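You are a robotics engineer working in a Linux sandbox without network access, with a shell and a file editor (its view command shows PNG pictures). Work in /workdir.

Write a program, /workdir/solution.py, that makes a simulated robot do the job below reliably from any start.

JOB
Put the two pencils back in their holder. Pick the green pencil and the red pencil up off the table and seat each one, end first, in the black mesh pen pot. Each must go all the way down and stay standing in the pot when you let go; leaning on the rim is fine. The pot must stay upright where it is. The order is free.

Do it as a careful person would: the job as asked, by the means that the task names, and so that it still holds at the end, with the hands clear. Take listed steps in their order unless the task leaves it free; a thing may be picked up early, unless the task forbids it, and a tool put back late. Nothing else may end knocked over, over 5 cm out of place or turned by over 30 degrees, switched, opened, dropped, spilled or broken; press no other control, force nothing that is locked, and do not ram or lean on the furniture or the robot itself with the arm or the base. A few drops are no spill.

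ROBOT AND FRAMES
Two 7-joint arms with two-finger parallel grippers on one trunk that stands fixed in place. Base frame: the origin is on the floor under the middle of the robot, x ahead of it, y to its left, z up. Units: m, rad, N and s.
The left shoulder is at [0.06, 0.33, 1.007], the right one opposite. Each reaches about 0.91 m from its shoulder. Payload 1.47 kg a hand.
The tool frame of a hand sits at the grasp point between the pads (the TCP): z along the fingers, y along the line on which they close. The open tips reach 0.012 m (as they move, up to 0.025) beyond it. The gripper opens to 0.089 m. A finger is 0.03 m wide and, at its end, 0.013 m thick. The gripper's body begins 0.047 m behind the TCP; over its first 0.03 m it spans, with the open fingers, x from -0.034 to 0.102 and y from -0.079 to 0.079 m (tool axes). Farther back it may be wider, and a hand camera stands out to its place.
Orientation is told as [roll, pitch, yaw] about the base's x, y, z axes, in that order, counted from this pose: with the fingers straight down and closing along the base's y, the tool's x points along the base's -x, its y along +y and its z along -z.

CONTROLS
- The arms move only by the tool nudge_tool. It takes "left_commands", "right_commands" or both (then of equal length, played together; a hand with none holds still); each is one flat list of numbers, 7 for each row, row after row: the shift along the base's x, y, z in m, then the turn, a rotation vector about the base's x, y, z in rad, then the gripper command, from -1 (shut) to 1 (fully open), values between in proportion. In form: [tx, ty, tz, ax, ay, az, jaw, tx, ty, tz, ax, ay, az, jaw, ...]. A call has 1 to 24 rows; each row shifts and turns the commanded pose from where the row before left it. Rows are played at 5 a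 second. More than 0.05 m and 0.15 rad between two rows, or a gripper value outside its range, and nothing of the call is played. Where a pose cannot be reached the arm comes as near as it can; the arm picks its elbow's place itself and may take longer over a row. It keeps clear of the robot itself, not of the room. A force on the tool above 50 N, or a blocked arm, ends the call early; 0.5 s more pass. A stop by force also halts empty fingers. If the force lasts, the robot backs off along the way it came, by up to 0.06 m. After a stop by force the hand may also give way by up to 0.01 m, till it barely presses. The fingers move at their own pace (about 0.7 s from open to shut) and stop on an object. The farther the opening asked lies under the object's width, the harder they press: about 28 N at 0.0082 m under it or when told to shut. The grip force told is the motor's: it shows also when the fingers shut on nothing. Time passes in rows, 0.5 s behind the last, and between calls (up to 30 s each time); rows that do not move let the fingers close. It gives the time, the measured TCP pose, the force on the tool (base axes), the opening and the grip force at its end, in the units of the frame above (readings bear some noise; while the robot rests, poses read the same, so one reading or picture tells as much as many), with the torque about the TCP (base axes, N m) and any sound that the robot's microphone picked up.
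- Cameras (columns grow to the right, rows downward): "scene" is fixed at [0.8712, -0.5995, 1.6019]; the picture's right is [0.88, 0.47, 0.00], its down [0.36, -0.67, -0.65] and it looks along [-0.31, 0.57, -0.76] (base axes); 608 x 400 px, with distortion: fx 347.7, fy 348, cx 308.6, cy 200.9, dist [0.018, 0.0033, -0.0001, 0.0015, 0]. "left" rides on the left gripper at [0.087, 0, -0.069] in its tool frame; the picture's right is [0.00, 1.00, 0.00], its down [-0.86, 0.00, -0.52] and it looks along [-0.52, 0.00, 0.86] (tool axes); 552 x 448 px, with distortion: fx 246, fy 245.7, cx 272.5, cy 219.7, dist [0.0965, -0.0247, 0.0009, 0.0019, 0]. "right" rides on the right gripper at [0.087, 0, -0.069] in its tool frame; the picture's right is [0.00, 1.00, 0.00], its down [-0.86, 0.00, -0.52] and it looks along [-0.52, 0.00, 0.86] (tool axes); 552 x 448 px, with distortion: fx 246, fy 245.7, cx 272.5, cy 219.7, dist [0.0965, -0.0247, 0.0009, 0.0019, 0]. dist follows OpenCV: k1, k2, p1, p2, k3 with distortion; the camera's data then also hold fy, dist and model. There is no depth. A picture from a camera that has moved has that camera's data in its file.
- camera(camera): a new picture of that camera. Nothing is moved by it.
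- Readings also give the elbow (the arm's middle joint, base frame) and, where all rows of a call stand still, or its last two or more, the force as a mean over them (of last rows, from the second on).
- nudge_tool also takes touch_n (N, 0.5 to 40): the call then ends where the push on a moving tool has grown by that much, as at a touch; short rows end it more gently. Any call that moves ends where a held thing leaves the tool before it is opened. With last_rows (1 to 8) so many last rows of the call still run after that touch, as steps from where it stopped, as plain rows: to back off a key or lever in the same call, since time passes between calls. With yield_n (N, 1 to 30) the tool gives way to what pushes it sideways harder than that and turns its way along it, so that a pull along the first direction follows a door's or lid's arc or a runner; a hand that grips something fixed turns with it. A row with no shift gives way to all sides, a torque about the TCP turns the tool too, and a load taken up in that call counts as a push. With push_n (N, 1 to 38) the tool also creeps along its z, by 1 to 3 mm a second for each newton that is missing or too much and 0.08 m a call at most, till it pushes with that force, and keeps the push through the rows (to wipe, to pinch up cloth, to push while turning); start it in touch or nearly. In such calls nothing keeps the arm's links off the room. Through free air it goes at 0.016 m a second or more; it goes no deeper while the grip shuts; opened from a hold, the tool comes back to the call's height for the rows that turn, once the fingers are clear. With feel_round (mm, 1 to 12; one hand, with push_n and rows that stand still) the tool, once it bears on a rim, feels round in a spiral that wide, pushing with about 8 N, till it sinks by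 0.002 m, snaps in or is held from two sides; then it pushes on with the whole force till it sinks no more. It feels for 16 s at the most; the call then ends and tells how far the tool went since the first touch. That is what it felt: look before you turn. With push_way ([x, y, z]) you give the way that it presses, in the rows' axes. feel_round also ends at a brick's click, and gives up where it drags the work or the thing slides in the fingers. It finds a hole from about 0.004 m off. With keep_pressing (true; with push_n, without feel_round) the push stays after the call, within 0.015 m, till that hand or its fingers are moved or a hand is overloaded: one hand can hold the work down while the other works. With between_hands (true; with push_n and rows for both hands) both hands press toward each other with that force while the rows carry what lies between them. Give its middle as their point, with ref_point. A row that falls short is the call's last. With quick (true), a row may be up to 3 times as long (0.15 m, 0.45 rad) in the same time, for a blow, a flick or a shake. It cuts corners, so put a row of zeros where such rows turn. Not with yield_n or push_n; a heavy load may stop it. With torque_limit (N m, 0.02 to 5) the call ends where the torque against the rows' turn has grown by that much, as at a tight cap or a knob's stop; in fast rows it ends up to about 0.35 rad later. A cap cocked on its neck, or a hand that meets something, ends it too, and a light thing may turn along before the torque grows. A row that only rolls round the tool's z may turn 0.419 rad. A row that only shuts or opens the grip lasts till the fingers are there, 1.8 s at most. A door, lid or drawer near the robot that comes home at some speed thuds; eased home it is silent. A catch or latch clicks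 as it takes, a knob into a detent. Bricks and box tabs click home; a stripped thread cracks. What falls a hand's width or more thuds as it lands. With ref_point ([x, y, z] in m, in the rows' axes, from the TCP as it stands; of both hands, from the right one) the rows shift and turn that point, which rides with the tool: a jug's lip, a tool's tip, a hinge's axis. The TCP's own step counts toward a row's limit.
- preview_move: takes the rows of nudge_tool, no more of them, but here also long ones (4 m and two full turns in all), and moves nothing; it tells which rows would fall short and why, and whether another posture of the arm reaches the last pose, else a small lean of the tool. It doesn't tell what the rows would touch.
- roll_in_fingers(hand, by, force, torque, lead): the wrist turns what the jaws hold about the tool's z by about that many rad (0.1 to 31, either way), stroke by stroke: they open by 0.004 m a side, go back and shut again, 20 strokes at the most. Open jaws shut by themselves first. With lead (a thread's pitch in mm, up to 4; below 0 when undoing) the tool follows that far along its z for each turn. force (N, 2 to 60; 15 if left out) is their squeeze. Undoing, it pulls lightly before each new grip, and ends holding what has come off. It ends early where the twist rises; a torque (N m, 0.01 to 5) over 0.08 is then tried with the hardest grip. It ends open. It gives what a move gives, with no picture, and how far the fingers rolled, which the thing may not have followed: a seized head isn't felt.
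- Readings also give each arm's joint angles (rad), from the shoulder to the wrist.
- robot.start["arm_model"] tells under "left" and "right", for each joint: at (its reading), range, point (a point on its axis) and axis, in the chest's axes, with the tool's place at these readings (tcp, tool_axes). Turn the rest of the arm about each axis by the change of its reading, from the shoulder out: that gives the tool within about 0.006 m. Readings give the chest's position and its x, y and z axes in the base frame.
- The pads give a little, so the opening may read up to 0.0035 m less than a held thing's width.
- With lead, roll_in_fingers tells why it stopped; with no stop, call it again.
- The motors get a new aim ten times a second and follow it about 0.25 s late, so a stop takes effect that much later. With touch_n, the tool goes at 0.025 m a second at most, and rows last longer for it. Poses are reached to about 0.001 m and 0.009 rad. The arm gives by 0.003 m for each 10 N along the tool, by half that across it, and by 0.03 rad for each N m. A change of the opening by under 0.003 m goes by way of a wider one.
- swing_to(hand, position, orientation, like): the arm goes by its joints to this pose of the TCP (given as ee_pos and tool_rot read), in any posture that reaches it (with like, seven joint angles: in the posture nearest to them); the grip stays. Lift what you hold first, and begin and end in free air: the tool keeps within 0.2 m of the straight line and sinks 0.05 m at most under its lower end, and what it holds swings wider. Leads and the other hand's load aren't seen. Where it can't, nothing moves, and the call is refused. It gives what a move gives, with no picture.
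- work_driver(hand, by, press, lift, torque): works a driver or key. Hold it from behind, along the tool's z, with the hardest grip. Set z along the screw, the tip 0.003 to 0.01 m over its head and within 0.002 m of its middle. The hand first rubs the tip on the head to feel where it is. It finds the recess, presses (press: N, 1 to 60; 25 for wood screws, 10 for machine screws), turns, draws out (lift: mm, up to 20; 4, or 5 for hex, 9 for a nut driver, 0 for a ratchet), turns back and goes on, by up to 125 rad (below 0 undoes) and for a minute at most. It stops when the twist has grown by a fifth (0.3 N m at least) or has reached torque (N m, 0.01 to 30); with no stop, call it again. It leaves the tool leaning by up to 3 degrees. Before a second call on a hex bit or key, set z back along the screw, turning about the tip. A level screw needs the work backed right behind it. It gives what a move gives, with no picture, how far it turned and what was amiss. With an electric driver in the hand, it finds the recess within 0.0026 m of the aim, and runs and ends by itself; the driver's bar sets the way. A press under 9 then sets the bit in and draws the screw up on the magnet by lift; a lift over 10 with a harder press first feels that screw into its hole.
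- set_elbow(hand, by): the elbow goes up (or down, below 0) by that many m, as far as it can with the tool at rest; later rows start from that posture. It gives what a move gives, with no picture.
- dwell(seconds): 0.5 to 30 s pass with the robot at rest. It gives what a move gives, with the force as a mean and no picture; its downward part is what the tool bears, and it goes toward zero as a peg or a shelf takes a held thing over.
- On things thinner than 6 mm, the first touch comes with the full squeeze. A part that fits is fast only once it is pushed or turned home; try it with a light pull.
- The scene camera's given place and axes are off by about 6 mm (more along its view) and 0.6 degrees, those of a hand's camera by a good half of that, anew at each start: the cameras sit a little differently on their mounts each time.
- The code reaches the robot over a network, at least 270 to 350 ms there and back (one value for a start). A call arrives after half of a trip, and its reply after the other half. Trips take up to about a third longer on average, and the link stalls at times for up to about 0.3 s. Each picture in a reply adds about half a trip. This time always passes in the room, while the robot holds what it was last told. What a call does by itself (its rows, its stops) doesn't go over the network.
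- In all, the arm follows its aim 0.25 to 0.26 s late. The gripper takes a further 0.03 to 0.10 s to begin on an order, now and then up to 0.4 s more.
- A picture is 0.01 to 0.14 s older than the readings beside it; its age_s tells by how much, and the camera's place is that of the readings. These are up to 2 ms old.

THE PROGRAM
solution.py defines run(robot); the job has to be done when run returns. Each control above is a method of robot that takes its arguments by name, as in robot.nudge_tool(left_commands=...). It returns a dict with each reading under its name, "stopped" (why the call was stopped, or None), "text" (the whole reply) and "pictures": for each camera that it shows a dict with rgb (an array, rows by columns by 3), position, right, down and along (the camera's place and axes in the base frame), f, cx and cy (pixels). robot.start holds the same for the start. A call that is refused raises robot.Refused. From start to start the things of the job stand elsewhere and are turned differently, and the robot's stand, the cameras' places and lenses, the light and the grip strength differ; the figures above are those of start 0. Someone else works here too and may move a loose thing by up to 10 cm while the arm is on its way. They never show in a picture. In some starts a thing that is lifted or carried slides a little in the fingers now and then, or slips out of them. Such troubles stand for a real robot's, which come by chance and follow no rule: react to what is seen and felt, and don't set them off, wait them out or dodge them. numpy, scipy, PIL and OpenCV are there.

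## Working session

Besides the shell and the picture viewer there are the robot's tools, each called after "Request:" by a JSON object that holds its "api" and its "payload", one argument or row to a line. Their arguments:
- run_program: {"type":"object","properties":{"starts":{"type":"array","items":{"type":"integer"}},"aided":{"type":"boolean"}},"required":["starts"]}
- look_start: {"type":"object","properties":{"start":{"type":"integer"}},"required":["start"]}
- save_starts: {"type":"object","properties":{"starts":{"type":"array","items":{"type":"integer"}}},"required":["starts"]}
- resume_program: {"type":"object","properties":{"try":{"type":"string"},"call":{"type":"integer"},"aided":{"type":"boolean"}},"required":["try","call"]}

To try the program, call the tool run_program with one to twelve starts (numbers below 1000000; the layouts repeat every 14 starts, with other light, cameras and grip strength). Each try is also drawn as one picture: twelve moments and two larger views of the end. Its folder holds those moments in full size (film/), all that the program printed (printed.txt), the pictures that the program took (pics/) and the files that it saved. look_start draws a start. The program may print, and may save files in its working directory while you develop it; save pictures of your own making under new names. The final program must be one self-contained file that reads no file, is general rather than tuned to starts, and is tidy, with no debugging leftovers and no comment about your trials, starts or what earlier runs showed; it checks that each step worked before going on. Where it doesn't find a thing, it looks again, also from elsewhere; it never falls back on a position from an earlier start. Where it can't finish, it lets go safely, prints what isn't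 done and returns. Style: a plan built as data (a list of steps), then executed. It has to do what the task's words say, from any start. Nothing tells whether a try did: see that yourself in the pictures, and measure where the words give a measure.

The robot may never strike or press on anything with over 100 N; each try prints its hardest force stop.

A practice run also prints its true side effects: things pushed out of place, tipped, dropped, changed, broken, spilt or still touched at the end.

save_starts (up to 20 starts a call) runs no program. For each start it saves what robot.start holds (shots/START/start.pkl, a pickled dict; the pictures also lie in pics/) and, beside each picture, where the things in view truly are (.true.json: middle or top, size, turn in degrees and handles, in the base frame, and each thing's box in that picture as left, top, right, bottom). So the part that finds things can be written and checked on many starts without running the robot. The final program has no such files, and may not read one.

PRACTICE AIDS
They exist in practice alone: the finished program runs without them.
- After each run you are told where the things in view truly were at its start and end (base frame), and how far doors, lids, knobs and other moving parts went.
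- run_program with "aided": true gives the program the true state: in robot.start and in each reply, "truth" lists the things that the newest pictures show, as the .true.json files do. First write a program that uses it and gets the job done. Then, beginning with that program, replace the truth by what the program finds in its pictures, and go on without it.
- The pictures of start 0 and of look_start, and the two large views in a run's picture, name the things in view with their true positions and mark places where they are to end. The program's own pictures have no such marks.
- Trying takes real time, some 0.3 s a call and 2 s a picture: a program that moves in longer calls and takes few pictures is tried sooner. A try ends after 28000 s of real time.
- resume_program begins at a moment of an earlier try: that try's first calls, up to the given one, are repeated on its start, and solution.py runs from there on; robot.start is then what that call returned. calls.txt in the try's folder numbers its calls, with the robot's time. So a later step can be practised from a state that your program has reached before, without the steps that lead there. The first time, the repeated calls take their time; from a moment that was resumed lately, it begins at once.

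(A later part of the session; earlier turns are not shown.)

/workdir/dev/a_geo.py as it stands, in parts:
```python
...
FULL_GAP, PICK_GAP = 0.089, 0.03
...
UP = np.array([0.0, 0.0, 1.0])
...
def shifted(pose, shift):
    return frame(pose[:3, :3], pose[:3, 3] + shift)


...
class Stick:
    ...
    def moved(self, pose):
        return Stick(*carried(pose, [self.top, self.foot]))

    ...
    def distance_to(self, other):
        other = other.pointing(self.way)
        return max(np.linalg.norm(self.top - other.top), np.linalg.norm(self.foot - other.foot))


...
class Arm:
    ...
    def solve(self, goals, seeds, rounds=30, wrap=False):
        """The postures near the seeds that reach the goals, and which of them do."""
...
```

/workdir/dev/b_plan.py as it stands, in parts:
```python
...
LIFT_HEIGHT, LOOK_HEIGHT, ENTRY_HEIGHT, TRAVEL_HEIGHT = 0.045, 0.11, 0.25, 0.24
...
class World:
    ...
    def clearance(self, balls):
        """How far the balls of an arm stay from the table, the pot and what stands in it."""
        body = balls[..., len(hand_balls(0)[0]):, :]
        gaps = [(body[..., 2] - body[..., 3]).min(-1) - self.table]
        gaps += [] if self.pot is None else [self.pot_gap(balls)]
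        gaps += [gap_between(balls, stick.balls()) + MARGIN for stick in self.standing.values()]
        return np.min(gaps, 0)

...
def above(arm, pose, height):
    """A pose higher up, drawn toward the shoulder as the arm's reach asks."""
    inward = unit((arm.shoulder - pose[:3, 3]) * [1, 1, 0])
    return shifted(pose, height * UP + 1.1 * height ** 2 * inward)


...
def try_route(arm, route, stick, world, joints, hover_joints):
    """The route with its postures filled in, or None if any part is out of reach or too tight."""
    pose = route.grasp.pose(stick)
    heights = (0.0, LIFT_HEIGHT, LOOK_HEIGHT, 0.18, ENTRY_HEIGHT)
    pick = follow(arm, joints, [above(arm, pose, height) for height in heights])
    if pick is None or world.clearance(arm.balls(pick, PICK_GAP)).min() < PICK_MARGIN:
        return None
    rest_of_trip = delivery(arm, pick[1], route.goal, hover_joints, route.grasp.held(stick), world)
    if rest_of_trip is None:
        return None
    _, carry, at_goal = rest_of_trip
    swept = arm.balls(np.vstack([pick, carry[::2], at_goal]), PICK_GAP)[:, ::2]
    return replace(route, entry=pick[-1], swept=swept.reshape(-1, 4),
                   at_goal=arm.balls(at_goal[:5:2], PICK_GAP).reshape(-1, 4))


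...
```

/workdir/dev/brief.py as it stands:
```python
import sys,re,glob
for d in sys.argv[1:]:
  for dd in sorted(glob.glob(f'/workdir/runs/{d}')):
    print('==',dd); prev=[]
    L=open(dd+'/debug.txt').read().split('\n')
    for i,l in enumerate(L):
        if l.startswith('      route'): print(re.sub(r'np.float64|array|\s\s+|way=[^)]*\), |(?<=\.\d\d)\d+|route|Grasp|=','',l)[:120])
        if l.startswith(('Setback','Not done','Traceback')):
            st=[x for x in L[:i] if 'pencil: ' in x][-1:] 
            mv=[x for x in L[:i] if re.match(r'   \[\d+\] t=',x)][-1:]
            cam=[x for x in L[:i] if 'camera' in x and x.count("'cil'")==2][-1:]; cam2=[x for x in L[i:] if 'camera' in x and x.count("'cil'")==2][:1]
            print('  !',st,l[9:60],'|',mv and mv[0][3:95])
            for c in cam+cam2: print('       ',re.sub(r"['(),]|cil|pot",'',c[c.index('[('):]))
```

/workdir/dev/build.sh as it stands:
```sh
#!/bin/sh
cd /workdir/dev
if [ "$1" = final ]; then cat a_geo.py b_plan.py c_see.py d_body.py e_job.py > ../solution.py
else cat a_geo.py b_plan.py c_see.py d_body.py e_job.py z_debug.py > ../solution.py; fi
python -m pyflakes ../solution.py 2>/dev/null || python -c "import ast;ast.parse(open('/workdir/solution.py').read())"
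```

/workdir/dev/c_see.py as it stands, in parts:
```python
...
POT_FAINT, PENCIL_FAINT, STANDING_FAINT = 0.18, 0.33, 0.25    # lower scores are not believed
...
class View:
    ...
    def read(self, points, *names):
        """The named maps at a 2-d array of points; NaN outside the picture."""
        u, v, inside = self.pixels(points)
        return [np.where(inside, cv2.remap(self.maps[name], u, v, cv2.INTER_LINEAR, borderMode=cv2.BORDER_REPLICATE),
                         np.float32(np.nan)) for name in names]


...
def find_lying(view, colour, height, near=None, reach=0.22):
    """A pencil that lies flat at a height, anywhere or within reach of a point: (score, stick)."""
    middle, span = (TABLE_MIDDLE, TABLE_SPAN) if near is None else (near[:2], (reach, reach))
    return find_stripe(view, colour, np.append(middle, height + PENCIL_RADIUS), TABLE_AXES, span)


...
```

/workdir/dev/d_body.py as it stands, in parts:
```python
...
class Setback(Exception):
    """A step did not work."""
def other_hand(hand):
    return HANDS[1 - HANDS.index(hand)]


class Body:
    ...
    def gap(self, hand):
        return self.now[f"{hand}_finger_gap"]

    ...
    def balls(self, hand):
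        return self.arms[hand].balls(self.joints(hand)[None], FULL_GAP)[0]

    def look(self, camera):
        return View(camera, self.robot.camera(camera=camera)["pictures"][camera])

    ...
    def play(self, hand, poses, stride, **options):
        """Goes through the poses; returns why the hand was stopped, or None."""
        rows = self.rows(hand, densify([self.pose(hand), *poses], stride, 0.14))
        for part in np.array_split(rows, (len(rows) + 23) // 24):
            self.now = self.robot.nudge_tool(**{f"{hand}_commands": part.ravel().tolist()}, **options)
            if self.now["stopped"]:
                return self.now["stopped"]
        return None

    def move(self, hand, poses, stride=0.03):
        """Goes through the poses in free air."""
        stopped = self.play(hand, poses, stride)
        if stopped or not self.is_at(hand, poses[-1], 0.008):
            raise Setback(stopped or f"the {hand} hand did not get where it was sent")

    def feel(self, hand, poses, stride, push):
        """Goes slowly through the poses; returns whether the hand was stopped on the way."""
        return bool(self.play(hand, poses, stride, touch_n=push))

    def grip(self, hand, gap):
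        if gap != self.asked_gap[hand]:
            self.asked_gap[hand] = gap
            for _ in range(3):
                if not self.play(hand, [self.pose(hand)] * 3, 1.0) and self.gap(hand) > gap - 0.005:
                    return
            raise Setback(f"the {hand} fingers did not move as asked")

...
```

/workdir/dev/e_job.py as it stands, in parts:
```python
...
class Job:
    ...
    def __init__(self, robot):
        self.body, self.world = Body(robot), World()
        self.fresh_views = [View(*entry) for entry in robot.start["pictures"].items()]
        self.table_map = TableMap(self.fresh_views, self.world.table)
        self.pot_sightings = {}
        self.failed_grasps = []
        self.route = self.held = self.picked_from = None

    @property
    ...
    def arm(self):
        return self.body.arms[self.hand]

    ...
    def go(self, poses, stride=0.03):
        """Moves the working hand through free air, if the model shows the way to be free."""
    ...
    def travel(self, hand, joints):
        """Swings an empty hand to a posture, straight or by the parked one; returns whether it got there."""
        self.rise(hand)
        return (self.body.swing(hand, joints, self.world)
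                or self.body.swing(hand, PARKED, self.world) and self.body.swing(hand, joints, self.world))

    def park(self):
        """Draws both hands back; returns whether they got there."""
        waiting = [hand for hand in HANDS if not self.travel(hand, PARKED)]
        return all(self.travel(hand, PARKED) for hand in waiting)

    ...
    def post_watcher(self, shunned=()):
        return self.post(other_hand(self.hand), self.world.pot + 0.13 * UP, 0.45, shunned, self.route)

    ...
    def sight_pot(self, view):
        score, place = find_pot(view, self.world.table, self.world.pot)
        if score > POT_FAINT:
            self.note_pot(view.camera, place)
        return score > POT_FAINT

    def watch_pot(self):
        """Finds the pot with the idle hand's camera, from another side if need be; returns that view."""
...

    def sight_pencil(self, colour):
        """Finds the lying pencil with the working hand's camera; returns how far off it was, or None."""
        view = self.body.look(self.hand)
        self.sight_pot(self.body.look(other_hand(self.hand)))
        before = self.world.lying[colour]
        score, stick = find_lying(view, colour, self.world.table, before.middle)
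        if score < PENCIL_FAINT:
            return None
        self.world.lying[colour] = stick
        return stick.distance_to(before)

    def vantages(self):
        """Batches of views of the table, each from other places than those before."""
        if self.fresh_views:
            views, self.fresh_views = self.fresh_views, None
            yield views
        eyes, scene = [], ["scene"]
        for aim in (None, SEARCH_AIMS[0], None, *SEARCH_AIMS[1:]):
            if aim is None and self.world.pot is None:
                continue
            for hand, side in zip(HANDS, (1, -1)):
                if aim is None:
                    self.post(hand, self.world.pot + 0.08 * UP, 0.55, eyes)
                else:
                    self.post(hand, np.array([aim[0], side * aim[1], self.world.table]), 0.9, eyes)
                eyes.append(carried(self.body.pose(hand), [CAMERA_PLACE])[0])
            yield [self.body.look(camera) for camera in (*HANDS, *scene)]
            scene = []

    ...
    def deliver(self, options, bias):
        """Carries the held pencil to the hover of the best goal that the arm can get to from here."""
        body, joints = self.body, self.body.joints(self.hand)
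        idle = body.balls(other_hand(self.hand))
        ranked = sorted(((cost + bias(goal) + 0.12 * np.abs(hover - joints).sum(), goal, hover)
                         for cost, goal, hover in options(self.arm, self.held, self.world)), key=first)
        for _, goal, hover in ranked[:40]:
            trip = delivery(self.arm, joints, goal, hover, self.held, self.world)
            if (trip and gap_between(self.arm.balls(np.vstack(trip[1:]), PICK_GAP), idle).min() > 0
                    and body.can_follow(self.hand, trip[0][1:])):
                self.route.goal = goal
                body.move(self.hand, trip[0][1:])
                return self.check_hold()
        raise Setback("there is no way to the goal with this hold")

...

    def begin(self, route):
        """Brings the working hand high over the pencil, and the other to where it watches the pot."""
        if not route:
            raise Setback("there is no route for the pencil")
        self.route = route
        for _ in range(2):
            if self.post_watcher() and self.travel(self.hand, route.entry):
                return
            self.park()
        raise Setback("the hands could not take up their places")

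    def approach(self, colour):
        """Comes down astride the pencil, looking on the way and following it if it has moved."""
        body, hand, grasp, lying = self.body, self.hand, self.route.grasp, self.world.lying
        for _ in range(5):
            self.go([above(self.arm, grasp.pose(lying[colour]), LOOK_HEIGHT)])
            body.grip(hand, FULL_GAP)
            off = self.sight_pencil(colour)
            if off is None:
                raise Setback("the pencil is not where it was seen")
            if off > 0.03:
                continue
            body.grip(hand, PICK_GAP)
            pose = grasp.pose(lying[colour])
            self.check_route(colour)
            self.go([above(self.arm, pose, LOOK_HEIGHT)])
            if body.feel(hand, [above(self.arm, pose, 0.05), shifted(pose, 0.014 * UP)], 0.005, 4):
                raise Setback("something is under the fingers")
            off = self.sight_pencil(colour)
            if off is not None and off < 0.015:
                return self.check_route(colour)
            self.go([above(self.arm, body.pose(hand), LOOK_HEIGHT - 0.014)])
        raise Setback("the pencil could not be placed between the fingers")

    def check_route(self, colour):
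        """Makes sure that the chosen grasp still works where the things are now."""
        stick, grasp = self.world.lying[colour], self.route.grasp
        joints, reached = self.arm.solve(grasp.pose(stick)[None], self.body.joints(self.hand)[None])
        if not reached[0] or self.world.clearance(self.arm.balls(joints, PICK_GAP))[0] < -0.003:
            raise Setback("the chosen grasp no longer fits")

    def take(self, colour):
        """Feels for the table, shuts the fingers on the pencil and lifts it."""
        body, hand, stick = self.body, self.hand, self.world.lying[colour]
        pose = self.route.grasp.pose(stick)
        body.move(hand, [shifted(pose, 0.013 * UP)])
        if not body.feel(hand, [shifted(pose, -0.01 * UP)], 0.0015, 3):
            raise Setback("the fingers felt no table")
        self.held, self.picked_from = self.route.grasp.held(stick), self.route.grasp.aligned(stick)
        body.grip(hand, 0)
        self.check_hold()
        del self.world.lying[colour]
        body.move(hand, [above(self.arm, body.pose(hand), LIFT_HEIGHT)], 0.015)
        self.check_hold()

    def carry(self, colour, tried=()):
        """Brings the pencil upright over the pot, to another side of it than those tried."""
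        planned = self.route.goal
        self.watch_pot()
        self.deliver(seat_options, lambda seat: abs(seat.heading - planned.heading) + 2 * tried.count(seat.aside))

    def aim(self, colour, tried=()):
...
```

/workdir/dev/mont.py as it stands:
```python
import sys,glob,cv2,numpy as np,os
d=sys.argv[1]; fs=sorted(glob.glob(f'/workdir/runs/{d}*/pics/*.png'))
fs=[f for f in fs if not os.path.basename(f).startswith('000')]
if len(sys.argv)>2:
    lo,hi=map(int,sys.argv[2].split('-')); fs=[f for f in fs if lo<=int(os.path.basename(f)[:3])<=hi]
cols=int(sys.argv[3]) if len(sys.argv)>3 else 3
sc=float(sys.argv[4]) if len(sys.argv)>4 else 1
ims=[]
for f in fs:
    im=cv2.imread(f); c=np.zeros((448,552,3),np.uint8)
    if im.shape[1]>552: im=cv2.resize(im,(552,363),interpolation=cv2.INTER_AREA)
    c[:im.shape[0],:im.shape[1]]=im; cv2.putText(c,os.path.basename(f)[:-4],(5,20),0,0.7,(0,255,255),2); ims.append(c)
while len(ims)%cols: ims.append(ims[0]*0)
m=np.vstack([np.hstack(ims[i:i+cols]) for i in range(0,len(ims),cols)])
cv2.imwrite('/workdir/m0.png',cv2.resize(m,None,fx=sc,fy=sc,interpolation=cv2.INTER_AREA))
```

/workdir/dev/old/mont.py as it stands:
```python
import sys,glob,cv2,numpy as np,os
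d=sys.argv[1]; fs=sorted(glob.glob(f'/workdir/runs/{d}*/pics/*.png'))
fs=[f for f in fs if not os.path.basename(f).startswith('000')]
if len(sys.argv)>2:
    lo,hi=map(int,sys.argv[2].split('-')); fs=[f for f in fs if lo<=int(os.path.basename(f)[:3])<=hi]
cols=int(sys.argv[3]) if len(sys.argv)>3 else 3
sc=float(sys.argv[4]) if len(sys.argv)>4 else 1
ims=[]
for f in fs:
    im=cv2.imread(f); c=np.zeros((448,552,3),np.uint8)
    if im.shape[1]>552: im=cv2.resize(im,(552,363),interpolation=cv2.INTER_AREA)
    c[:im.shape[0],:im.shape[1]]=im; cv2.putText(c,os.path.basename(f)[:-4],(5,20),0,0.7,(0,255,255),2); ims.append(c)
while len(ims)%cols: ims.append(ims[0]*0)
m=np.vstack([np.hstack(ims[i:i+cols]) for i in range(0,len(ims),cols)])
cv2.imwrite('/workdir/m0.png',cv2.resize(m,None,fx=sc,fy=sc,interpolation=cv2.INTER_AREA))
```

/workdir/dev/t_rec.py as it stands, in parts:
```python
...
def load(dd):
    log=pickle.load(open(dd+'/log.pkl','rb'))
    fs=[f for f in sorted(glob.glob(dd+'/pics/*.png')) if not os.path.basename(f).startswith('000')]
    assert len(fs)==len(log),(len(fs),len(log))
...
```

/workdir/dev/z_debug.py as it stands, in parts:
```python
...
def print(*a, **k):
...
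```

```bash
cd /workdir; python dev/brief.py '007_*' | sed -E 's/ nudge_tool//; s/pencil: //; s/stopped in row/row/' | cut -c1-170
```

```text
== /workdir/runs/007_start10
 right (tilt0.0, flip-1, back0.04, skew0.0) Seat(heading(0.20), lean0.25, aside0.0)
  ! ['red carry'] row 1 (right hand): the held thing left  | [17] t=46.5 right rows=21 [0.7095, -0.263, 0.8294] gap 0.0001 22.6 F [-0.6, 0.0, 
        [ [0.816 0.239 0.764] 35.0 0  [0.861 -0.162 0.809] -10.0 0  [0.733 -0.227 0.764] -123.0 18]
        [ [0.816 0.239 0.764] 35.0 0  [0.861 -0.162 0.809] -10.0 0  [0.733 -0.227 0.764] -123.0 18]
 right (tilt0.0, flip1, back0.04, skew0.0) Seat(heading(-0.01), lean0.25, aside0.0)
 left (tilt0.2, flip1, back0.04, skew0.0) Rest(placeStick(top([0.69, 0.02, 0.76]), foot([ 0.69, -0.14,0.76])))
 right (tilt0.0, flip-1, back0.04, skew0.0) Seat(heading(0.20), lean0.1, aside0.01)
  ! ['green carry'] row 16 (right hand): the held thing left | [104] t=235.0 right rows=16 [0.7894, -0.1331, 1.014] gap 0.0003 21.2 F [0.2, 0.4,
        [ [0.694 -0.055 0.809] -90.0 0  [0.861 -0.162 0.809] -10.0 0  [0.877 -0.164 0.836] -5.0 57]
        [ [0.781 -0.075 0.764] -65.0 68  [0.861 -0.162 0.809] -10.0 0  [0.877 -0.164 0.836] -5.0 57]
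 left (tilt0.5, flip-1, back0.04, skew0.0) Rest(placeStick(top([0.69, 0.02, 0.76]), foot([ 0.69, -0.14,0.76])))
 right (tilt0.2, flip-1, back0.04, skew0.0) Seat(heading(0.20), lean0.1, aside0.01)
  ! ['green take'] the pencil is not in the fingers | [152] t=344.9 right rows=4 [0.6919, -0.0939, 0.8333] gap 0.0 17.4 F [-1.0, 0.0, -
        [ [0.694 -0.047 0.764] -91.0 72  [0.861 -0.162 0.809] -10.0 0  [0.877 -0.164 0.836] -5.0 57]
        [ [0.692 -0.052 0.764] -93.0 90  [0.861 -0.162 0.809] -10.0 0  [0.877 -0.164 0.836] -5.0 57]
 right (tilt0.0, flip1, back0.04, skew0.0) Seat(heading(-0.01), lean0.1, aside0.01)
== /workdir/runs/007_start11
 right (tilt0.0, flip-1, back0.04, skew0.0) Seat(heading(0.28), lean0.25, aside0.0)
 left (tilt0.0, flip1, back0.04, skew0.0) Seat(heading(-0.41), lean0.2, aside-0.01)
  ! ['green carry'] row 16 (left hand): the held thing left  | [63] t=137.2 left rows=17 [0.6667, 0.0166, 0.9727] gap 0.0 20.6 F [-0.7, 0.5, 1.2
        [ [0.689 0.083 0.809] 155.0 1  [0.687 -0.147 0.809] -6.0 0  [0.702 -0.148 0.835] 177.0 90]
        [ [0.702 0.007 0.764] 117.0 36  [0.687 -0.147 0.809] -6.0 0  [0.702 -0.148 0.835] 177.0 90]
 left (tilt0.0, flip-1, back0.04, skew0.0) Seat(heading(-0.64), lean0.1, aside-0.01)
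  ! ['green take'] the pencil is not in the fingers | [85] t=180.5 left rows=4 [0.6776, 0.0515, 0.8292] gap 0.0001 17.5 F [-0.2, 1.1, -
        [ [0.702 0.007 0.764] 117.0 36  [0.687 -0.147 0.809] -6.0 0  [0.702 -0.148 0.835] 177.0 90]
        [ [0.697 0.012 0.764] 117.0 18  [0.687 -0.147 0.809] -6.0 0  [0.702 -0.148 0.835] 177.0 90]
 left (tilt0.2, flip-1, back0.04, skew0.0) Seat(heading(-0.66), lean0.1, aside-0.01)
  ! ['green take'] the pencil is not in the fingers | [107] t=234.5 left rows=4 [0.6697, 0.0548, 0.835] gap 0.0037 1.8 F [-0.3, -1.4, 0
        [ [0.697 0.012 0.764] 117.0 18  [0.687 -0.147 0.809] -6.0 0  [0.702 -0.148 0.835] 177.0 90]
        [ [0.693 0.011 0.764] 117.0 18  [0.687 -0.147 0.809] -6.0 0  [0.702 -0.148 0.835] 177.0 90]
 left (tilt0.0, flip1, back0.04, skew0.0) Seat(heading(-0.44), lean0.1, aside-0.01)
== /workdir/runs/007_start14
 left (tilt0.0, flip1, back0.04, skew0.0) Seat(heading(-0.19), lean0.25, aside0.0)
  ! ['green carry'] row 7 (left hand): the held thing left t | [17] t=41.3 left rows=16 [0.7146, 0.2012, 0.894] gap 0.0002 22.9 F [-0.1, -0.4, -
        [ [0.755 0.193 0.808] -33.0 3  [0.689 0.055 0.809] 91.0 0  [0.815 -0.253 0.764] 40.0 0]
        [ [0.755 0.186 0.764] -38.0 0  [0.689 0.055 0.809] 91.0 0  [0.815 -0.253 0.764] 40.0 0]
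 left (tilt0.2, flip-1, back0.04, skew0.0) Seat(heading(-0.42), lean0.25, aside0.0)
  ! ['green take'] the pencil is not in the fingers | [39] t=92.1 left rows=4 [0.7188, 0.209, 0.8323] gap 0.0039 1.6 F [-0.7, 0.1, 0.4]
        [ [0.755 0.186 0.764] -38.0 0  [0.689 0.055 0.809] 91.0 0  [0.815 -0.253 0.764] 40.0 0]
        [ [0.752 0.186 0.764] -39.0 0  [0.689 0.055 0.809] 91.0 0  [0.815 -0.253 0.764] 40.0 0]
 left (tilt0.0, flip-1, back0.04, skew0.0) Seat(heading(-0.42), lean0.25, aside0.0)
 right (tilt0.2, flip-1, back0.04, skew0.0) Seat(heading(-0.33), lean0.1, aside0.01)
  ! ['red carry'] row 8 (right hand): the held thing left  | [101] t=230.4 right rows=13 [0.7177, -0.0292, 1.0673] gap 0.0 22.8 F [-1.2, 1.7, 
        [ [0.703 0.047 0.835] 156.0 56  [0.689 0.055 0.809] 91.0 0  [0.814 -0.254 0.808] 40.0 23]
        [ [0.703 0.047 0.835] 156.0 56  [0.689 0.055 0.809] 91.0 0  [0.77 -0.074 0.764] 96.0 0]
 right (tilt0.5, flip-1, back0.04, skew-0.33) Seat(heading(-0.10), lean0.2, aside0.01)
  ! ['red approach'] the pencil could not be placed between the fingers | [152] t=318.9 right rows=4 [0.7647, -0.1217, 0.8995] gap 0.0297 0.0 F [0.2, -1.0,
        [ [0.703 0.047 0.835] 156.0 56  [0.689 0.055 0.809] 91.0 0  [0.77 -0.074 0.764] 96.0 0]
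        [ [0.703 0.047 0.835] 156.0 56  [0.689 0.055 0.809] 91.0 0  [0.77 -0.074 0.764] 96.0 0]
 right (tilt0.5, flip1, back0.04, skew-0.66) Seat(heading(-0.11), lean0.2, aside0.01)
  ! ['red take'] the pencil is not in the fingers | [173] t=371.7 right rows=4 [0.7706, -0.113, 0.8341] gap 0.0003 21.1 F [1.2, 0.3, 
        [ [0.703 0.047 0.835] 156.0 56  [0.689 0.055 0.809] 91.0 0  [0.77 -0.074 0.764] 96.0 0]
        [ [0.703 0.047 0.835] 156.0 56  [0.689 0.055 0.809] 91.0 0  [0.789 -0.083 0.764] 58.0 18]
 right (tilt0.35, flip-1, back0.04, skew0.0) Seat(heading(-0.33), lean0.2, aside0.01)
== /workdir/runs/007_start15
 left (tilt0.0, flip-1, back0.04, skew0.0) Seat(heading(-0.22), lean0.25, aside0.0)
 right (tilt0.0, flip-1, back0.04, skew0.0) Seat(heading(0.68), lean0.1, aside0.01)
== /workdir/runs/007_start18
 left (tilt0.0, flip-1, back0.04, skew0.0) Seat(heading(-0.54), lean0.25, aside0.0)
 right (tilt0.0, flip-1, back0.04, skew0.0) Seat(heading(-0.35), lean0.2, aside0.01)
== /workdir/runs/007_start2
 left (tilt0.5, flip1, back0.04, skew0.0) Seat(heading(-1.35), lean0.25, aside0.0)
  ! ['green carry'] row 1 (left hand): the held thing left t | [22] t=58.0 left rows=18 [0.8257, 0.1057, 0.8348] gap 0.0 22.9 F [0.0, 0.0, -0.1]
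        [ [0.857 0.113 0.764] 16.0 18  [0.676 0.02 0.809] 20.0 0  [0.827 -0.281 0.764] -46.0 0]
        [ [0.857 0.113 0.764] 16.0 18  [0.676 0.02 0.809] 20.0 0  [0.827 -0.281 0.764] -46.0 0]
 left (tilt0.35, flip1, back0.02, skew0.0) Seat(heading(-1.35), lean0.25, aside0.0)
 right (tilt0.35, flip-1, back0.04, skew0.0) Seat(heading(1.40), lean0.1, aside-0.01)
  ! ['red carry'] row 8 (right hand): the held thing left  | [94] t=214.8 right rows=21 [0.7273, -0.1625, 0.9495] gap 0.0 22.9 F [-0.9, -1.3, 
        [ [0.672 0.005 0.835] 99.0 55  [0.676 0.02 0.809] 20.0 0  [0.763 -0.247 0.809] -47.0 3]
        [ [0.672 0.005 0.835] 99.0 55  [0.676 0.02 0.809] 20.0 0  [0.739 -0.189 0.764] -57.0 36]
 right (tilt0.0, flip-1, back0.04, skew0.0) Seat(heading(1.40), lean0.1, aside-0.01)
== /workdir/runs/007_start20
 right (tilt0.0, flip-1, back0.04, skew0.0) Seat(heading(0.21), lean0.25, aside0.0)
  ! ['red lower'] the pencil is not in the fingers | [23] t=51.2 right rows=15 [0.81, -0.1657, 0.9406] gap 0.0 20.7 F [0.3, -0.2, 0.4]
        [ [0.798 0.051 0.764] -49.0 0  [0.815 -0.165 0.809] -41.0 0  [0.817 -0.163 0.902] 13.0 75]
        [ [0.798 0.051 0.764] -49.0 0  [0.815 -0.165 0.809] -41.0 0  [0.83 -0.158 0.836] 14.0 56]
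 right (tilt0.7, flip1, back0.04, skew0.66) Seat(heading(0.65), lean0.2, aside-0.01)
  ! ['green take'] row 4 (right hand): the held thing left  | [45] t=107.1 right rows=4 [0.7657, 0.0806, 0.8359] gap 0.0 22.8 F [0.3, 0.4, 1.3]
        [ [0.798 0.051 0.764] -49.0 0  [0.815 -0.165 0.809] -41.0 0  [0.83 -0.158 0.836] 14.0 56]
        [ [0.807 0.072 0.764] -13.0 18  [0.815 -0.165 0.809] -41.0 0  [0.83 -0.158 0.836] 14.0 56]
 right (tilt0.7, flip1, back0.02, skew0.0) Seat(heading(0.64), lean0.1, aside-0.01)
  ! ['green choose_seat'] the hands could not take up their places | [55] t=138.5 swing_to right rows=0 [0.4525, -0.4303, 1.1447] gap 0.0887 0.0 F [-0.2, 1.5, -0
        [ [0.807 0.072 0.764] -13.0 18  [0.815 -0.165 0.809] -41.0 0  [0.83 -0.158 0.836] 14.0 56]
        [ [0.807 0.072 0.764] -13.0 18  [0.815 -0.165 0.809] -41.0 0  [0.83 -0.158 0.836] 14.0 56]
 right (tilt0.7, flip-1, back0.02, skew0.0) Seat(heading(0.20), lean0.2, aside0.01)
  ! ['green approach'] the pencil could not be placed between the fingers | [111] t=240.7 right rows=4 [0.7263, 0.0865, 0.8971] gap 0.0295 0.1 F [0.0, -0.5, 
        [ [0.807 0.072 0.764] -13.0 18  [0.815 -0.165 0.809] -41.0 0  [0.83 -0.158 0.836] 14.0 56]
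        [ [0.807 0.072 0.764] -13.0 18  [0.815 -0.165 0.809] -41.0 0  [0.83 -0.158 0.836] 14.0 56]
 right (tilt0.9, flip1, back0.04, skew0.0) Seat(heading(-0.23), lean0.1, aside-0.01)
== /workdir/runs/007_start9
 left (tilt0.0, flip-1, back0.04, skew0.0) Seat(heading(-0.50), lean0.25, aside0.0)
 right (tilt0.0, flip-1, back0.04, skew0.0) Seat(heading(-0.40), lean0.2, aside0.01)
```

```bash
cd /workdir; for r in 14 20; do grep -B75 "could not be placed" runs/007_start$r/debug.txt | grep -E "find_lying|camera right" | cut -c1-60 | tail -12; done; python dev/mont.py 007_start20 100-110 3 0.9; ls runs/007_start20/pics | sed -n '30,50p' | tr '\n' ' '
```

```text
   [127] camera right [('cil', [0.703, 0.047, 0.835], 156.0,
      find_lying right red 0.67 [ 0.7723 -0.097 ] 96
   [132] camera right [('cil', [0.703, 0.047, 0.835], 156.0,
      find_lying right red 0.90 [ 0.7688 -0.071 ] 96
   [137] camera right [('cil', [0.703, 0.047, 0.835], 156.0,
      find_lying right red 0.62 [ 0.7726 -0.098 ] 96
   [142] camera right [('cil', [0.703, 0.047, 0.835], 156.0,
      find_lying right red 0.91 [ 0.7687 -0.068 ] 96
   [145] camera right [('cil', [0.703, 0.047, 0.835], 156.0,
      find_lying right red 0.92 [ 0.769  -0.0701] 96
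   [150] camera right [('cil', [0.703, 0.047, 0.835], 156.0,
      find_lying right red 0.66 [ 0.7724 -0.0981] 96
   [84] camera right [('cil', [0.807, 0.072, 0.764], -13.0, 
      find_lying right green 0.78 [0.8023 0.0753] 167
   [89] camera right [('cil', [0.807, 0.072, 0.764], -13.0, 
      find_lying right green 0.14 [0.6476 0.1515] 12
   [94] camera right [('cil', [0.807, 0.072, 0.764], -13.0, 
      find_lying right green 0.79 [0.7992 0.0759] 166
   [99] camera right [('cil', [0.807, 0.072, 0.764], -13.0, 
      find_lying right green 0.11 [0.8079 0.2035] 158
   [104] camera right [('cil', [0.807, 0.072, 0.764], -13.0,
      find_lying right green 0.78 [0.7991 0.0765] 167
   [109] camera right [('cil', [0.807, 0.072, 0.764], -13.0,
      find_lying right green 0.13 [0.8057 0.2034] 158
046_left.png 051_right.json 051_right.png 052_left.json 052_left.png 064_left.json 064_left.png 065_right.json 065_right.png 067_scene.json 067_scene.png 074_left.json 074_left.png 075_right.json 075_right.png 076_scene.json 076_scene.png 081_right.json 081_right.png 082_left.json 082_left.png 
```

```bash
cd /workdir; python - <<'E'
import cv2,glob,numpy as np,sys
sys.path.insert(0,'dev')
import pickle,os
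def pic(run,n):
    log=pickle.load(open(f'runs/{run}/log.pkl','rb')); fs=[f for f in sorted(glob.glob(f'runs/{run}/pics/*.png')) if not os.path.basename(f).startswith('000')]
    return cv2.imread([f for e,f in zip(log,fs) if e['n']==n][0])
cv2.imwrite('m0.png',np.vstack([np.hstack([pic('007_start14',132),pic('007_start14',137)]),np.hstack([pic('007_start20',84),pic('007_start20',89)])]))
E
```

```text
(no output)
```

View /workdir/m0.png

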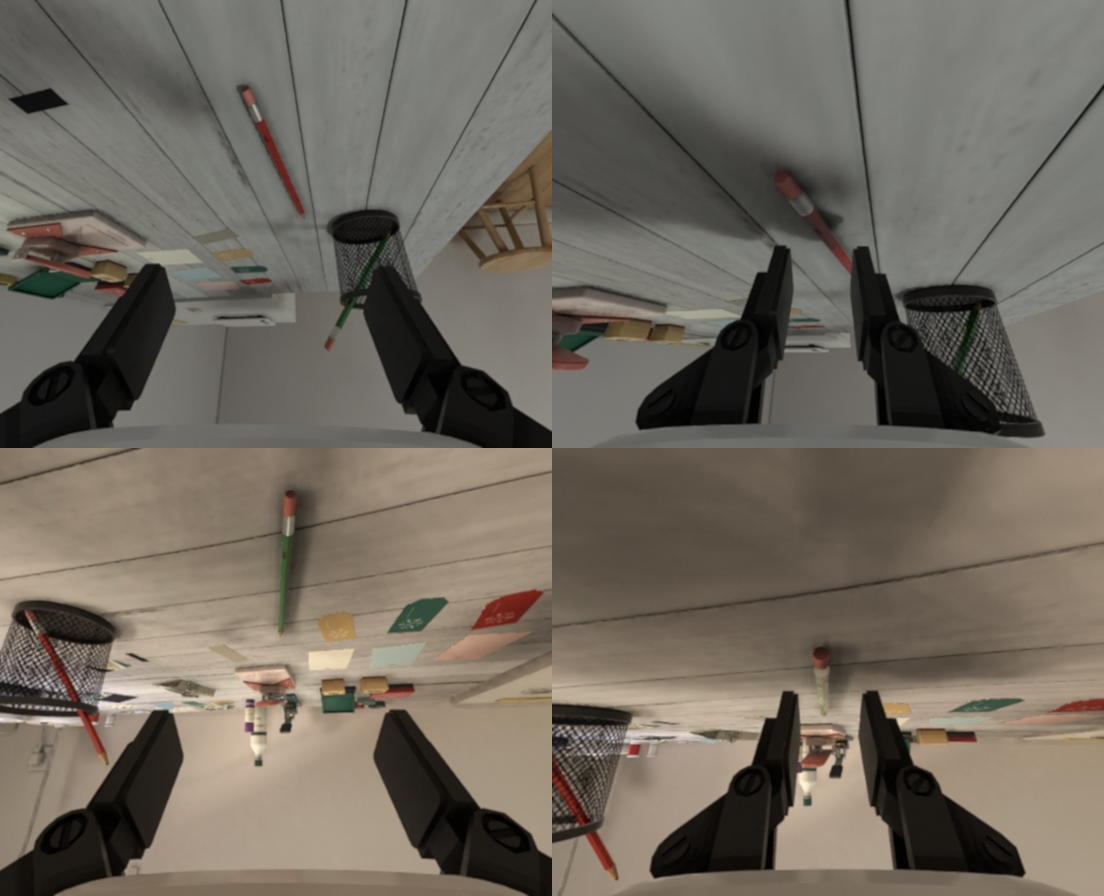

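```bash
cd /workdir/dev; python - <<'E'
s=open('e_job.py').read()
old=s[s.index('    def sight_pencil'):s.index('    def vantages')]
new='''    def sight_pencil(self, colour):
        """The lying pencil as the working hand's camera shows it, or None; the other camera checks the pot."""
        view = self.body.look(self.hand)
        self.sight_pot(self.body.look(other_hand(self.hand)))
        score, stick = find_lying(view, colour, self.world.table, self.world.lying[colour].middle)
        return stick if score > PENCIL_FAINT else None

'''
s=s.replace(old,new)
old=s[s.index('    def begin'):s.index('    def take')]
new='''    def begin(self, route):
        """Brings the working hand high over the pencil, and the other to where it watches the pot."""
        if not route:
            raise Setback("there is no route for the pencil")
        self.route = route
        self.watching = self.post_watcher()
        if not (self.watching and self.travel(self.hand, route.entry)):
            if not (self.park() and self.travel(self.hand, route.entry)):
                raise Setback("the hand could not get over the pencil")
            self.watching = self.post_watcher()

    def approach(self, colour):
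        """Comes down astride the pencil, looking on the way and following it if it has moved.

        A close look that disagrees sends the hand up for a better one, which then decides.
        """
        body, hand, grasp, lying = self.body, self.hand, self.route.grasp, self.world.lying
        doubted = False
        for _ in range(5):
            self.go([above(self.arm, grasp.pose(lying[colour]), LOOK_HEIGHT)])
            body.grip(hand, FULL_GAP)
            seen = self.sight_pencil(colour)
            if seen is None:
                raise Setback("the pencil is not where it was seen")
            moved, lying[colour] = seen.distance_to(lying[colour]), seen
            if moved > 0.03:
                doubted = False
                continue
            pose = self.checked_grasp(colour)
            body.grip(hand, PICK_GAP)
            self.go([above(self.arm, pose, LOOK_HEIGHT)])
            if body.feel(hand, [above(self.arm, pose, 0.05), shifted(pose, 0.014 * UP)], 0.005, 4):
                raise Setback("something is under the fingers")
            close = self.sight_pencil(colour)
            if close and close.distance_to(seen) < 0.012:
                lying[colour] = close
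                return
            if doubted and moved < 0.012:
                return
            doubted = True
            self.go([above(self.arm, pose, LOOK_HEIGHT)])
        raise Setback("the pencil could not be placed between the fingers")

    def checked_grasp(self, colour):
        """The pose of the chosen grasp, if it still works where the things are now."""
        pose = self.route.grasp.pose(self.world.lying[colour])
        joints, reached = self.arm.solve(pose[None], self.body.joints(self.hand)[None])
        if not reached[0] or self.world.clearance(self.arm.balls(joints, PICK_GAP))[0] < -0.003:
            raise Setback("the chosen grasp no longer fits")
        return pose

'''
s=s.replace(old,new)
s=s.replace("        pose = self.route.grasp.pose(stick)\n        body.move(hand, [shifted(pose, 0.013","        pose = self.checked_grasp(colour)\n        body.move(hand, [shifted(pose, 0.013")
s=s.replace("self.route = self.held = self.picked_from = None","self.route = self.held = self.picked_from = None\n        self.watching = False")
s=s.replace('''                self.route.goal = goal
                body.move''','''                at_goal = self.arm.balls(trip[2][::2], PICK_GAP).reshape(-1, 4)
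                self.route = replace(self.route, goal=goal, swept=at_goal, at_goal=at_goal)
                body.move''')
s=s.replace('''        self.watch_pot()
        self.deliver(seat_options, lambda seat: abs(seat.heading - planned.heading) + 2 * tried.count(seat.aside))
''','''        self.sight_pot(self.body.look(other_hand(self.hand)))
        self.deliver(seat_options, lambda seat: abs(seat.heading - planned.heading) + 2 * tried.count(seat.aside))
        self.watching = self.watching or self.post_watcher()
''')
open('e_job.py','w').write(s)
s=open('b_plan.py').read()
s=s.replace("at_goal=arm.balls(at_goal[:5:2], PICK_GAP)","at_goal=arm.balls(at_goal[::2], PICK_GAP)")
open('b_plan.py','w').write(s)
s=open('brief.py').read()
s=s.replace("if l.startswith('      route'): print","if l.startswith('      route') and ROUTES: print").replace("import sys,re,glob","import sys,re,glob,os\nROUTES=os.environ.get('R')")
s=s.replace("for c in cam+cam2: print","for c in (cam+cam2 if ROUTES else []): print")
s=s.replace("print('  !',st,l[9:60],'|',mv and mv[0][3:95])","""why='DROP' if ('left the tool' in l or 'not in the fingers' in l) else l[9:70]
            after=re.findall(r"'cil', (\\[[^]]*\\])",cam2[0]) if cam2 else None
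            print('  !',st[0].replace('pencil: ','') if st else '',why,re.sub(r' t=.*rows=\\d+| gap.*','',mv[0][3:]) if mv else '','->',after and st and after[st[0].startswith('red')])""")
open('brief.py','w').write(s)
E
./build.sh
```

```text
(no output)
```

Request:
{"api": "run_program", "payload": {
  "starts": [16,17,19,21,22,23,24,25,26,27,28,29],
  "aided": true
}}

```text
start 16: the program ran to its end; ended at 172 s after 71 calls; force stops 0; side effects: none; picture: runs/008_start16/film.png
truly, at the start (base frame, m): pencil middle [0.869, 0.117, 0.764], turned 16.0 degrees; pen pot middle [0.676, 0.02, 0.809], turned 20.0 degrees; pencil middle [0.827, -0.281, 0.764], turned -46.0 degrees
truly, at the end (base frame, m): pencil middle [0.689, 0.011, 0.835], turned 136.0 degrees; pen pot middle [0.676, 0.02, 0.809], turned 20.0 degrees; pencil middle [0.68, 0.003, 0.836], turned 134.0 degrees; card scrap middle [0.945, -0.017, 0.76], turned -76.0 degrees
truly, parts that move: corner rounder lever turns from 0 (shut) to 16 (open) degrees: -0 at the start, -0 to -0 on the way, -0 at the end; punch pliers handle turns from 0 (shut) to 19 (open) degrees: -0 at the start, -0 to -0 on the way, -0 at the end; closure flap turns from 0 (shut) to 178 (open) degrees: 163 at the start, 163 to 163 on the way, 163 at the end; finished flipbook flap turns from -8 (shut) to 150 (open) degrees: -0 at the start, -0 to -0 on the way, -0 at the end; finished flipbook cover turns from 0 (shut) to 160 (open) degrees: -0 at the start, -0 to -0 on the way, -0 at the end
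Not done: the hands are not drawn back (the way back is not free)

start 17: the program ran to its end; ended at 185 s after 73 calls; force stops 0; side effects: none; picture: runs/008_start17/film.png
truly, at the start (base frame, m): pencil middle [0.687, 0.066, 0.764], turned -54.0 degrees; pen pot middle [0.784, -0.25, 0.809], turned 135.0 degrees; pencil middle [0.765, -0.416, 0.764], turned 94.0 degrees
truly, at the end (base frame, m): pencil middle [0.8, -0.252, 0.835], turned -166.0 degrees; pen pot middle [0.784, -0.25, 0.809], turned 135.0 degrees; pencil middle [0.8, -0.243, 0.836], turned 12.0 degrees
truly, parts that move: punch pliers handle turns from 0 (shut) to 19 (open) degrees: -0 at the start, -0 to -0 on the way, -0 at the end; closure flap turns from 0 (shut) to 178 (open) degrees: 163 at the start, 163 to 163 on the way, 163 at the end; finished flipbook flap turns from -8 (shut) to 150 (open) degrees: -0 at the start, -0 to -0 on the way, -0 at the end; finished flipbook cover turns from 0 (shut) to 160 (open) degrees: -0 at the start, -0 to -0 on the way, -0 at the end; corner rounder lever turns from 0 (shut) to 16 (open) degrees: -0 at the start, -0 to -0 on the way, -0 at the end
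Done: both pencils stand in the pot.

start 19: the program ran to its end; ended at 189 s after 84 calls; force stops 0; side effects: none; picture: runs/008_start19/film.png
truly, at the start (base frame, m): pencil middle [0.711, 0.044, 0.764], turned -178.0 degrees; pen pot middle [0.681, -0.048, 0.809], turned -154.0 degrees; pencil middle [0.58, -0.066, 0.764], turned -87.0 degrees
truly, at the end (base frame, m): pencil middle [0.688, -0.063, 0.836], turned -73.0 degrees; pen pot middle [0.681, -0.048, 0.809], turned -154.0 degrees; pencil middle [0.679, -0.065, 0.836], turned -75.0 degrees
truly, parts that move: corner rounder lever turns from 0 (shut) to 16 (open) degrees: -0 at the start, -0 to -0 on the way, -0 at the end; corner rounder punch slides from 0 (shut) to 7 (open) mm: -0 at the start, -0 to -0 on the way, -0 at the end; finished flipbook cover turns from 0 (shut) to 160 (open) degrees: -0 at the start, -0 to -0 on the way, -0 at the end; finished flipbook flap turns from -8 (shut) to 150 (open) degrees: -0 at the start, -0 to -0 on the way, -0 at the end
Done: both pencils stand in the pot.

start 21: the program ran to its end; ended at 246 s after 111 calls; force stops 0; side effects: none; picture: runs/008_start21/film.png
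truly, at the start (base frame, m): pencil middle [0.828, 0.205, 0.764], turned 54.0 degrees; pen pot middle [0.677, -0.076, 0.809], turned 87.0 degrees; pencil middle [0.816, -0.319, 0.764], turned 133.0 degrees
truly, at the end (base frame, m): pencil middle [0.693, -0.074, 0.836], turned -3.0 degrees; pen pot middle [0.677, -0.076, 0.809], turned 87.0 degrees; pencil middle [0.697, -0.09, 0.84], turned 15.0 degrees
truly, parts that move: punch pliers handle turns from 0 (shut) to 19 (open) degrees: -0 at the start, -0 to -0 on the way, -0 at the end; finished flipbook cover turns from 0 (shut) to 160 (open) degrees: -0 at the start, -0 to -0 on the way, -0 at the end; finished flipbook flap turns from -8 (shut) to 150 (open) degrees: -0 at the start, -0 to -0 on the way, -0 at the end; closure flap turns from 0 (shut) to 178 (open) degrees: 163 at the start, 163 to 163 on the way, 163 at the end; white flipbook page turns from 0 (shut) to 125 (open) degrees: -0 at the start, -0 to -0 on the way, -0 at the end; corner rounder lever turns from 0 (shut) to 16 (open) degrees: -0 at the start, -0 to -0 on the way, -0 at the end; corner rounder punch slides from 0 (shut) to 7 (open) mm: -0 at the start, -0 to -0 on the way, -0 at the end
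Done: both pencils stand in the pot.

start 22: the program ran to its end; ended at 252 s after 100 calls; force stops 0; side effects: none; picture: runs/008_start22/film.png
truly, at the start (base frame, m): pencil middle [0.634, 0.236, 0.764], turned -35.0 degrees; pen pot middle [0.78, 0.13, 0.809], turned 24.0 degrees; pencil middle [0.673, -0.357, 0.764], turned -143.0 degrees
truly, at the end (base frame, m): pencil middle [0.798, 0.133, 0.835], turned 160.0 degrees; pen pot middle [0.781, 0.13, 0.809], turned 24.0 degrees; pencil middle [0.787, 0.146, 0.835], turned -142.0 degrees
truly, parts that move: corner rounder lever turns from 0 (shut) to 16 (open) degrees: -0 at the start, -0 to -0 on the way, -0 at the end; punch pliers handle turns from 0 (shut) to 19 (open) degrees: -0 at the start, -0 to -0 on the way, -0 at the end; red ink pad lid turns from 0 (shut) to 150 (open) degrees: -0 at the start, -0 to -0 on the way, -0 at the end; corner rounder punch slides from 0 (shut) to 7 (open) mm: -0 at the start, -0 to -0 on the way, -0 at the end; closure flap turns from 0 (shut) to 178 (open) degrees: 163 at the start, 163 to 163 on the way, 163 at the end
Done: both pencils stand in the pot.

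start 23: the program ran to its end; ended at 322 s after 141 calls; force stops 0; side effects: none; picture: runs/008_start23/film.png
truly, at the start (base frame, m): pencil middle [0.605, 0.185, 0.764], turned -101.0 degrees; pen pot middle [0.68, -0.018, 0.809], turned -154.0 degrees; pencil middle [0.709, -0.446, 0.764], turned 64.0 degrees
truly, at the end (base frame, m): pencil middle [0.694, -0.026, 0.835], turned 150.0 degrees; pen pot middle [0.681, -0.018, 0.809], turned -155.0 degrees; pencil middle [0.689, -0.034, 0.836], turned 152.0 degrees
truly, parts that move: corner rounder lever turns from 0 (shut) to 16 (open) degrees: -0 at the start, -0 to -0 on the way, -0 at the end; punch pliers handle turns from 0 (shut) to 19 (open) degrees: -0 at the start, -0 to -0 on the way, -0 at the end; closure flap turns from 0 (shut) to 178 (open) degrees: 163 at the start, 163 to 163 on the way, 163 at the end
Done: both pencils stand in the pot.

start 24: the program ran to its end; ended at 377 s after 140 calls; force stops 0; side effects: none; picture: runs/008_start24/film.png
truly, at the start (base frame, m): pencil middle [0.816, 0.239, 0.764], turned 35.0 degrees; pen pot middle [0.861, -0.162, 0.809], turned -10.0 degrees; pencil middle [0.735, -0.225, 0.764], turned -124.0 degrees
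truly, at the end (base frame, m): pencil middle [0.879, -0.144, 0.841], turned -10.0 degrees; pen pot middle [0.861, -0.162, 0.809], turned -10.0 degrees; pencil middle [0.877, -0.159, 0.836], turned 15.0 degrees
truly, parts that move: corner rounder lever turns from 0 (shut) to 16 (open) degrees: -0 at the start, -0 to -0 on the way, -0 at the end; punch pliers handle turns from 0 (shut) to 19 (open) degrees: -0 at the start, -0 to -0 on the way, -0 at the end; finished flipbook cover turns from 0 (shut) to 160 (open) degrees: -0 at the start, -0 to -0 on the way, -0 at the end; finished flipbook flap turns from -8 (shut) to 150 (open) degrees: -0 at the start, -0 to -0 on the way, -0 at the end; corner rounder punch slides from 0 (shut) to 7 (open) mm: -0 at the start, -0 to -0 on the way, -0 at the end
Done: both pencils stand in the pot.

start 25: the program ran to its end; ended at 375 s after 179 calls; force stops 0; side effects: none; picture: runs/008_start25/film.png
truly, at the start (base frame, m): pencil middle [0.69, 0.08, 0.764], turned 154.0 degrees; pen pot middle [0.687, -0.147, 0.809], turned -6.0 degrees; pencil middle [0.571, -0.121, 0.764], turned 62.0 degrees
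truly, at the end (base frame, m): pencil middle [0.688, -0.17, 0.839], turned -40.0 degrees; pen pot middle [0.687, -0.147, 0.809], turned -6.0 degrees; pencil middle [0.693, -0.163, 0.835], turned 133.0 degrees
truly, parts that move: corner rounder lever turns from 0 (shut) to 16 (open) degrees: -0 at the start, -0 to -0 on the way, -0 at the end; finished flipbook cover turns from 0 (shut) to 160 (open) degrees: -0 at the start, -0 to -0 on the way, -0 at the end; punch pliers handle turns from 0 (shut) to 19 (open) degrees: -0 at the start, -0 to -0 on the way, -0 at the end; corner rounder punch slides from 0 (shut) to 7 (open) mm: -0 at the start, -0 to -0 on the way, -0 at the end; finished flipbook flap turns from -8 (shut) to 150 (open) degrees: -0 at the start, -0 to -0 on the way, -0 at the end
Done: both pencils stand in the pot.

start 26: the program ran to its end; ended at 438 s after 181 calls; force stops 0; side effects: none; picture: runs/008_start26/film.png
truly, at the start (base frame, m): pencil middle [0.692, 0.172, 0.764], turned 132.0 degrees; pen pot middle [0.762, 0.01, 0.809], turned -37.0 degrees; pencil middle [0.781, -0.382, 0.764], turned -51.0 degrees
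truly, at the end (base frame, m): pencil middle [0.779, 0.009, 0.836], turned -19.0 degrees; pen pot middle [0.762, 0.01, 0.809], turned -38.0 degrees; pencil middle [0.773, -0.003, 0.835], turned 153.0 degrees
truly, parts that move: corner rounder lever turns from 0 (shut) to 16 (open) degrees: -0 at the start, -0 to -0 on the way, -0 at the end; corner rounder punch slides from 0 (shut) to 7 (open) mm: -0 at the start, -0 to -0 on the way, -0 at the end; punch pliers handle turns from 0 (shut) to 19 (open) degrees: -0 at the start, -0 to -0 on the way, -0 at the end; closure flap turns from 0 (shut) to 178 (open) degrees: 163 at the start, 163 to 163 on the way, 163 at the end; finished flipbook cover turns from 0 (shut) to 160 (open) degrees: -0 at the start, -0 to -0 on the way, -0 at the end; finished flipbook flap turns from -8 (shut) to 150 (open) degrees: -0 at the start, -0 to -0 on the way, -0 at the end
Done: both pencils stand in the pot.

start 27: the program ran to its end; ended at 274 s after 120 calls; force stops 0; side effects: none; picture: runs/008_start27/film.png
truly, at the start (base frame, m): pencil middle [0.689, 0.205, 0.764], turned -68.0 degrees; pen pot middle [0.744, -0.223, 0.809], turned 17.0 degrees; pencil middle [0.65, -0.262, 0.764], turned -91.0 degrees
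truly, at the end (base frame, m): pencil middle [0.759, -0.214, 0.835], turned -177.0 degrees; pen pot middle [0.744, -0.223, 0.809], turned 17.0 degrees; pencil middle [0.76, -0.225, 0.835], turned -175.0 degrees
truly, parts that move: corner rounder lever turns from 0 (shut) to 16 (open) degrees: -0 at the start, -0 to -0 on the way, -0 at the end; punch pliers handle turns from 0 (shut) to 19 (open) degrees: -0 at the start, -0 to -0 on the way, -0 at the end; closure flap turns from 0 (shut) to 178 (open) degrees: 163 at the start, 163 to 163 on the way, 163 at the end; finished flipbook cover turns from 0 (shut) to 160 (open) degrees: -0 at the start, -0 to -0 on the way, -0 at the end; finished flipbook flap turns from -8 (shut) to 150 (open) degrees: -0 at the start, -0 to -0 on the way, -0 at the end; corner rounder punch slides from 0 (shut) to 7 (open) mm: -0 at the start, -0 to -0 on the way, -0 at the end
Done: both pencils stand in the pot.

start 28: the program ran to its end; ended at 243 s after 102 calls; force stops 0; side effects: none; picture: runs/008_start28/film.png
truly, at the start (base frame, m): pencil middle [0.756, 0.19, 0.764], turned -33.0 degrees; pen pot middle [0.689, 0.055, 0.809], turned 91.0 degrees; pencil middle [0.815, -0.253, 0.764], turned 40.0 degrees
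truly, at the end (base frame, m): pencil middle [0.702, 0.042, 0.835], turned 164.0 degrees; pen pot middle [0.69, 0.054, 0.809], turned 92.0 degrees; pencil middle [0.704, 0.05, 0.835], turned 163.0 degrees
truly, parts that move: corner rounder lever turns from 0 (shut) to 16 (open) degrees: -0 at the start, -0 to -0 on the way, -0 at the end; corner rounder punch slides from 0 (shut) to 7 (open) mm: -0 at the start, -0 to -0 on the way, -0 at the end; punch pliers handle turns from 0 (shut) to 19 (open) degrees: -0 at the start, -0 to -0 on the way, -0 at the end; finished flipbook cover turns from 0 (shut) to 160 (open) degrees: -0 at the start, -0 to -0 on the way, -0 at the end; finished flipbook flap turns from -8 (shut) to 150 (open) degrees: -0 at the start, -0 to -0 on the way, -0 at the end; closure flap turns from 0 (shut) to 178 (open) degrees: 163 at the start, 163 to 163 on the way, 163 at the end
Done: both pencils stand in the pot.

start 29: the program ran to its end; ended at 182 s after 82 calls; force stops 0; side effects: none; picture: runs/008_start29/film.png
truly, at the start (base frame, m): pencil middle [0.551, 0.291, 0.764], turned -99.0 degrees; pen pot middle [0.699, 0.185, 0.809], turned -32.0 degrees; pencil middle [0.659, -0.175, 0.764], turned -2.0 degrees
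truly, at the end (base frame, m): pencil middle [0.713, 0.177, 0.835], turned 170.0 degrees; pen pot middle [0.699, 0.185, 0.809], turned -32.0 degrees; pencil middle [0.715, 0.191, 0.837], turned 0.0 degrees
truly, parts that move: corner rounder lever turns from 0 (shut) to 16 (open) degrees: -0 at the start, -0 to -0 on the way, -0 at the end; punch pliers handle turns from 0 (shut) to 19 (open) degrees: -0 at the start, -0 to -0 on the way, -0 at the end; finished flipbook cover turns from 0 (shut) to 160 (open) degrees: -0 at the start, -0 to -0 on the way, -0 at the end; finished flipbook flap turns from -8 (shut) to 150 (open) degrees: -0 at the start, -0 to -0 on the way, -0 at the end; closure flap turns from 0 (shut) to 178 (open) degrees: 163 at the start, 163 to 163 on the way, 163 at the end
Done: both pencils stand in the pot.
```

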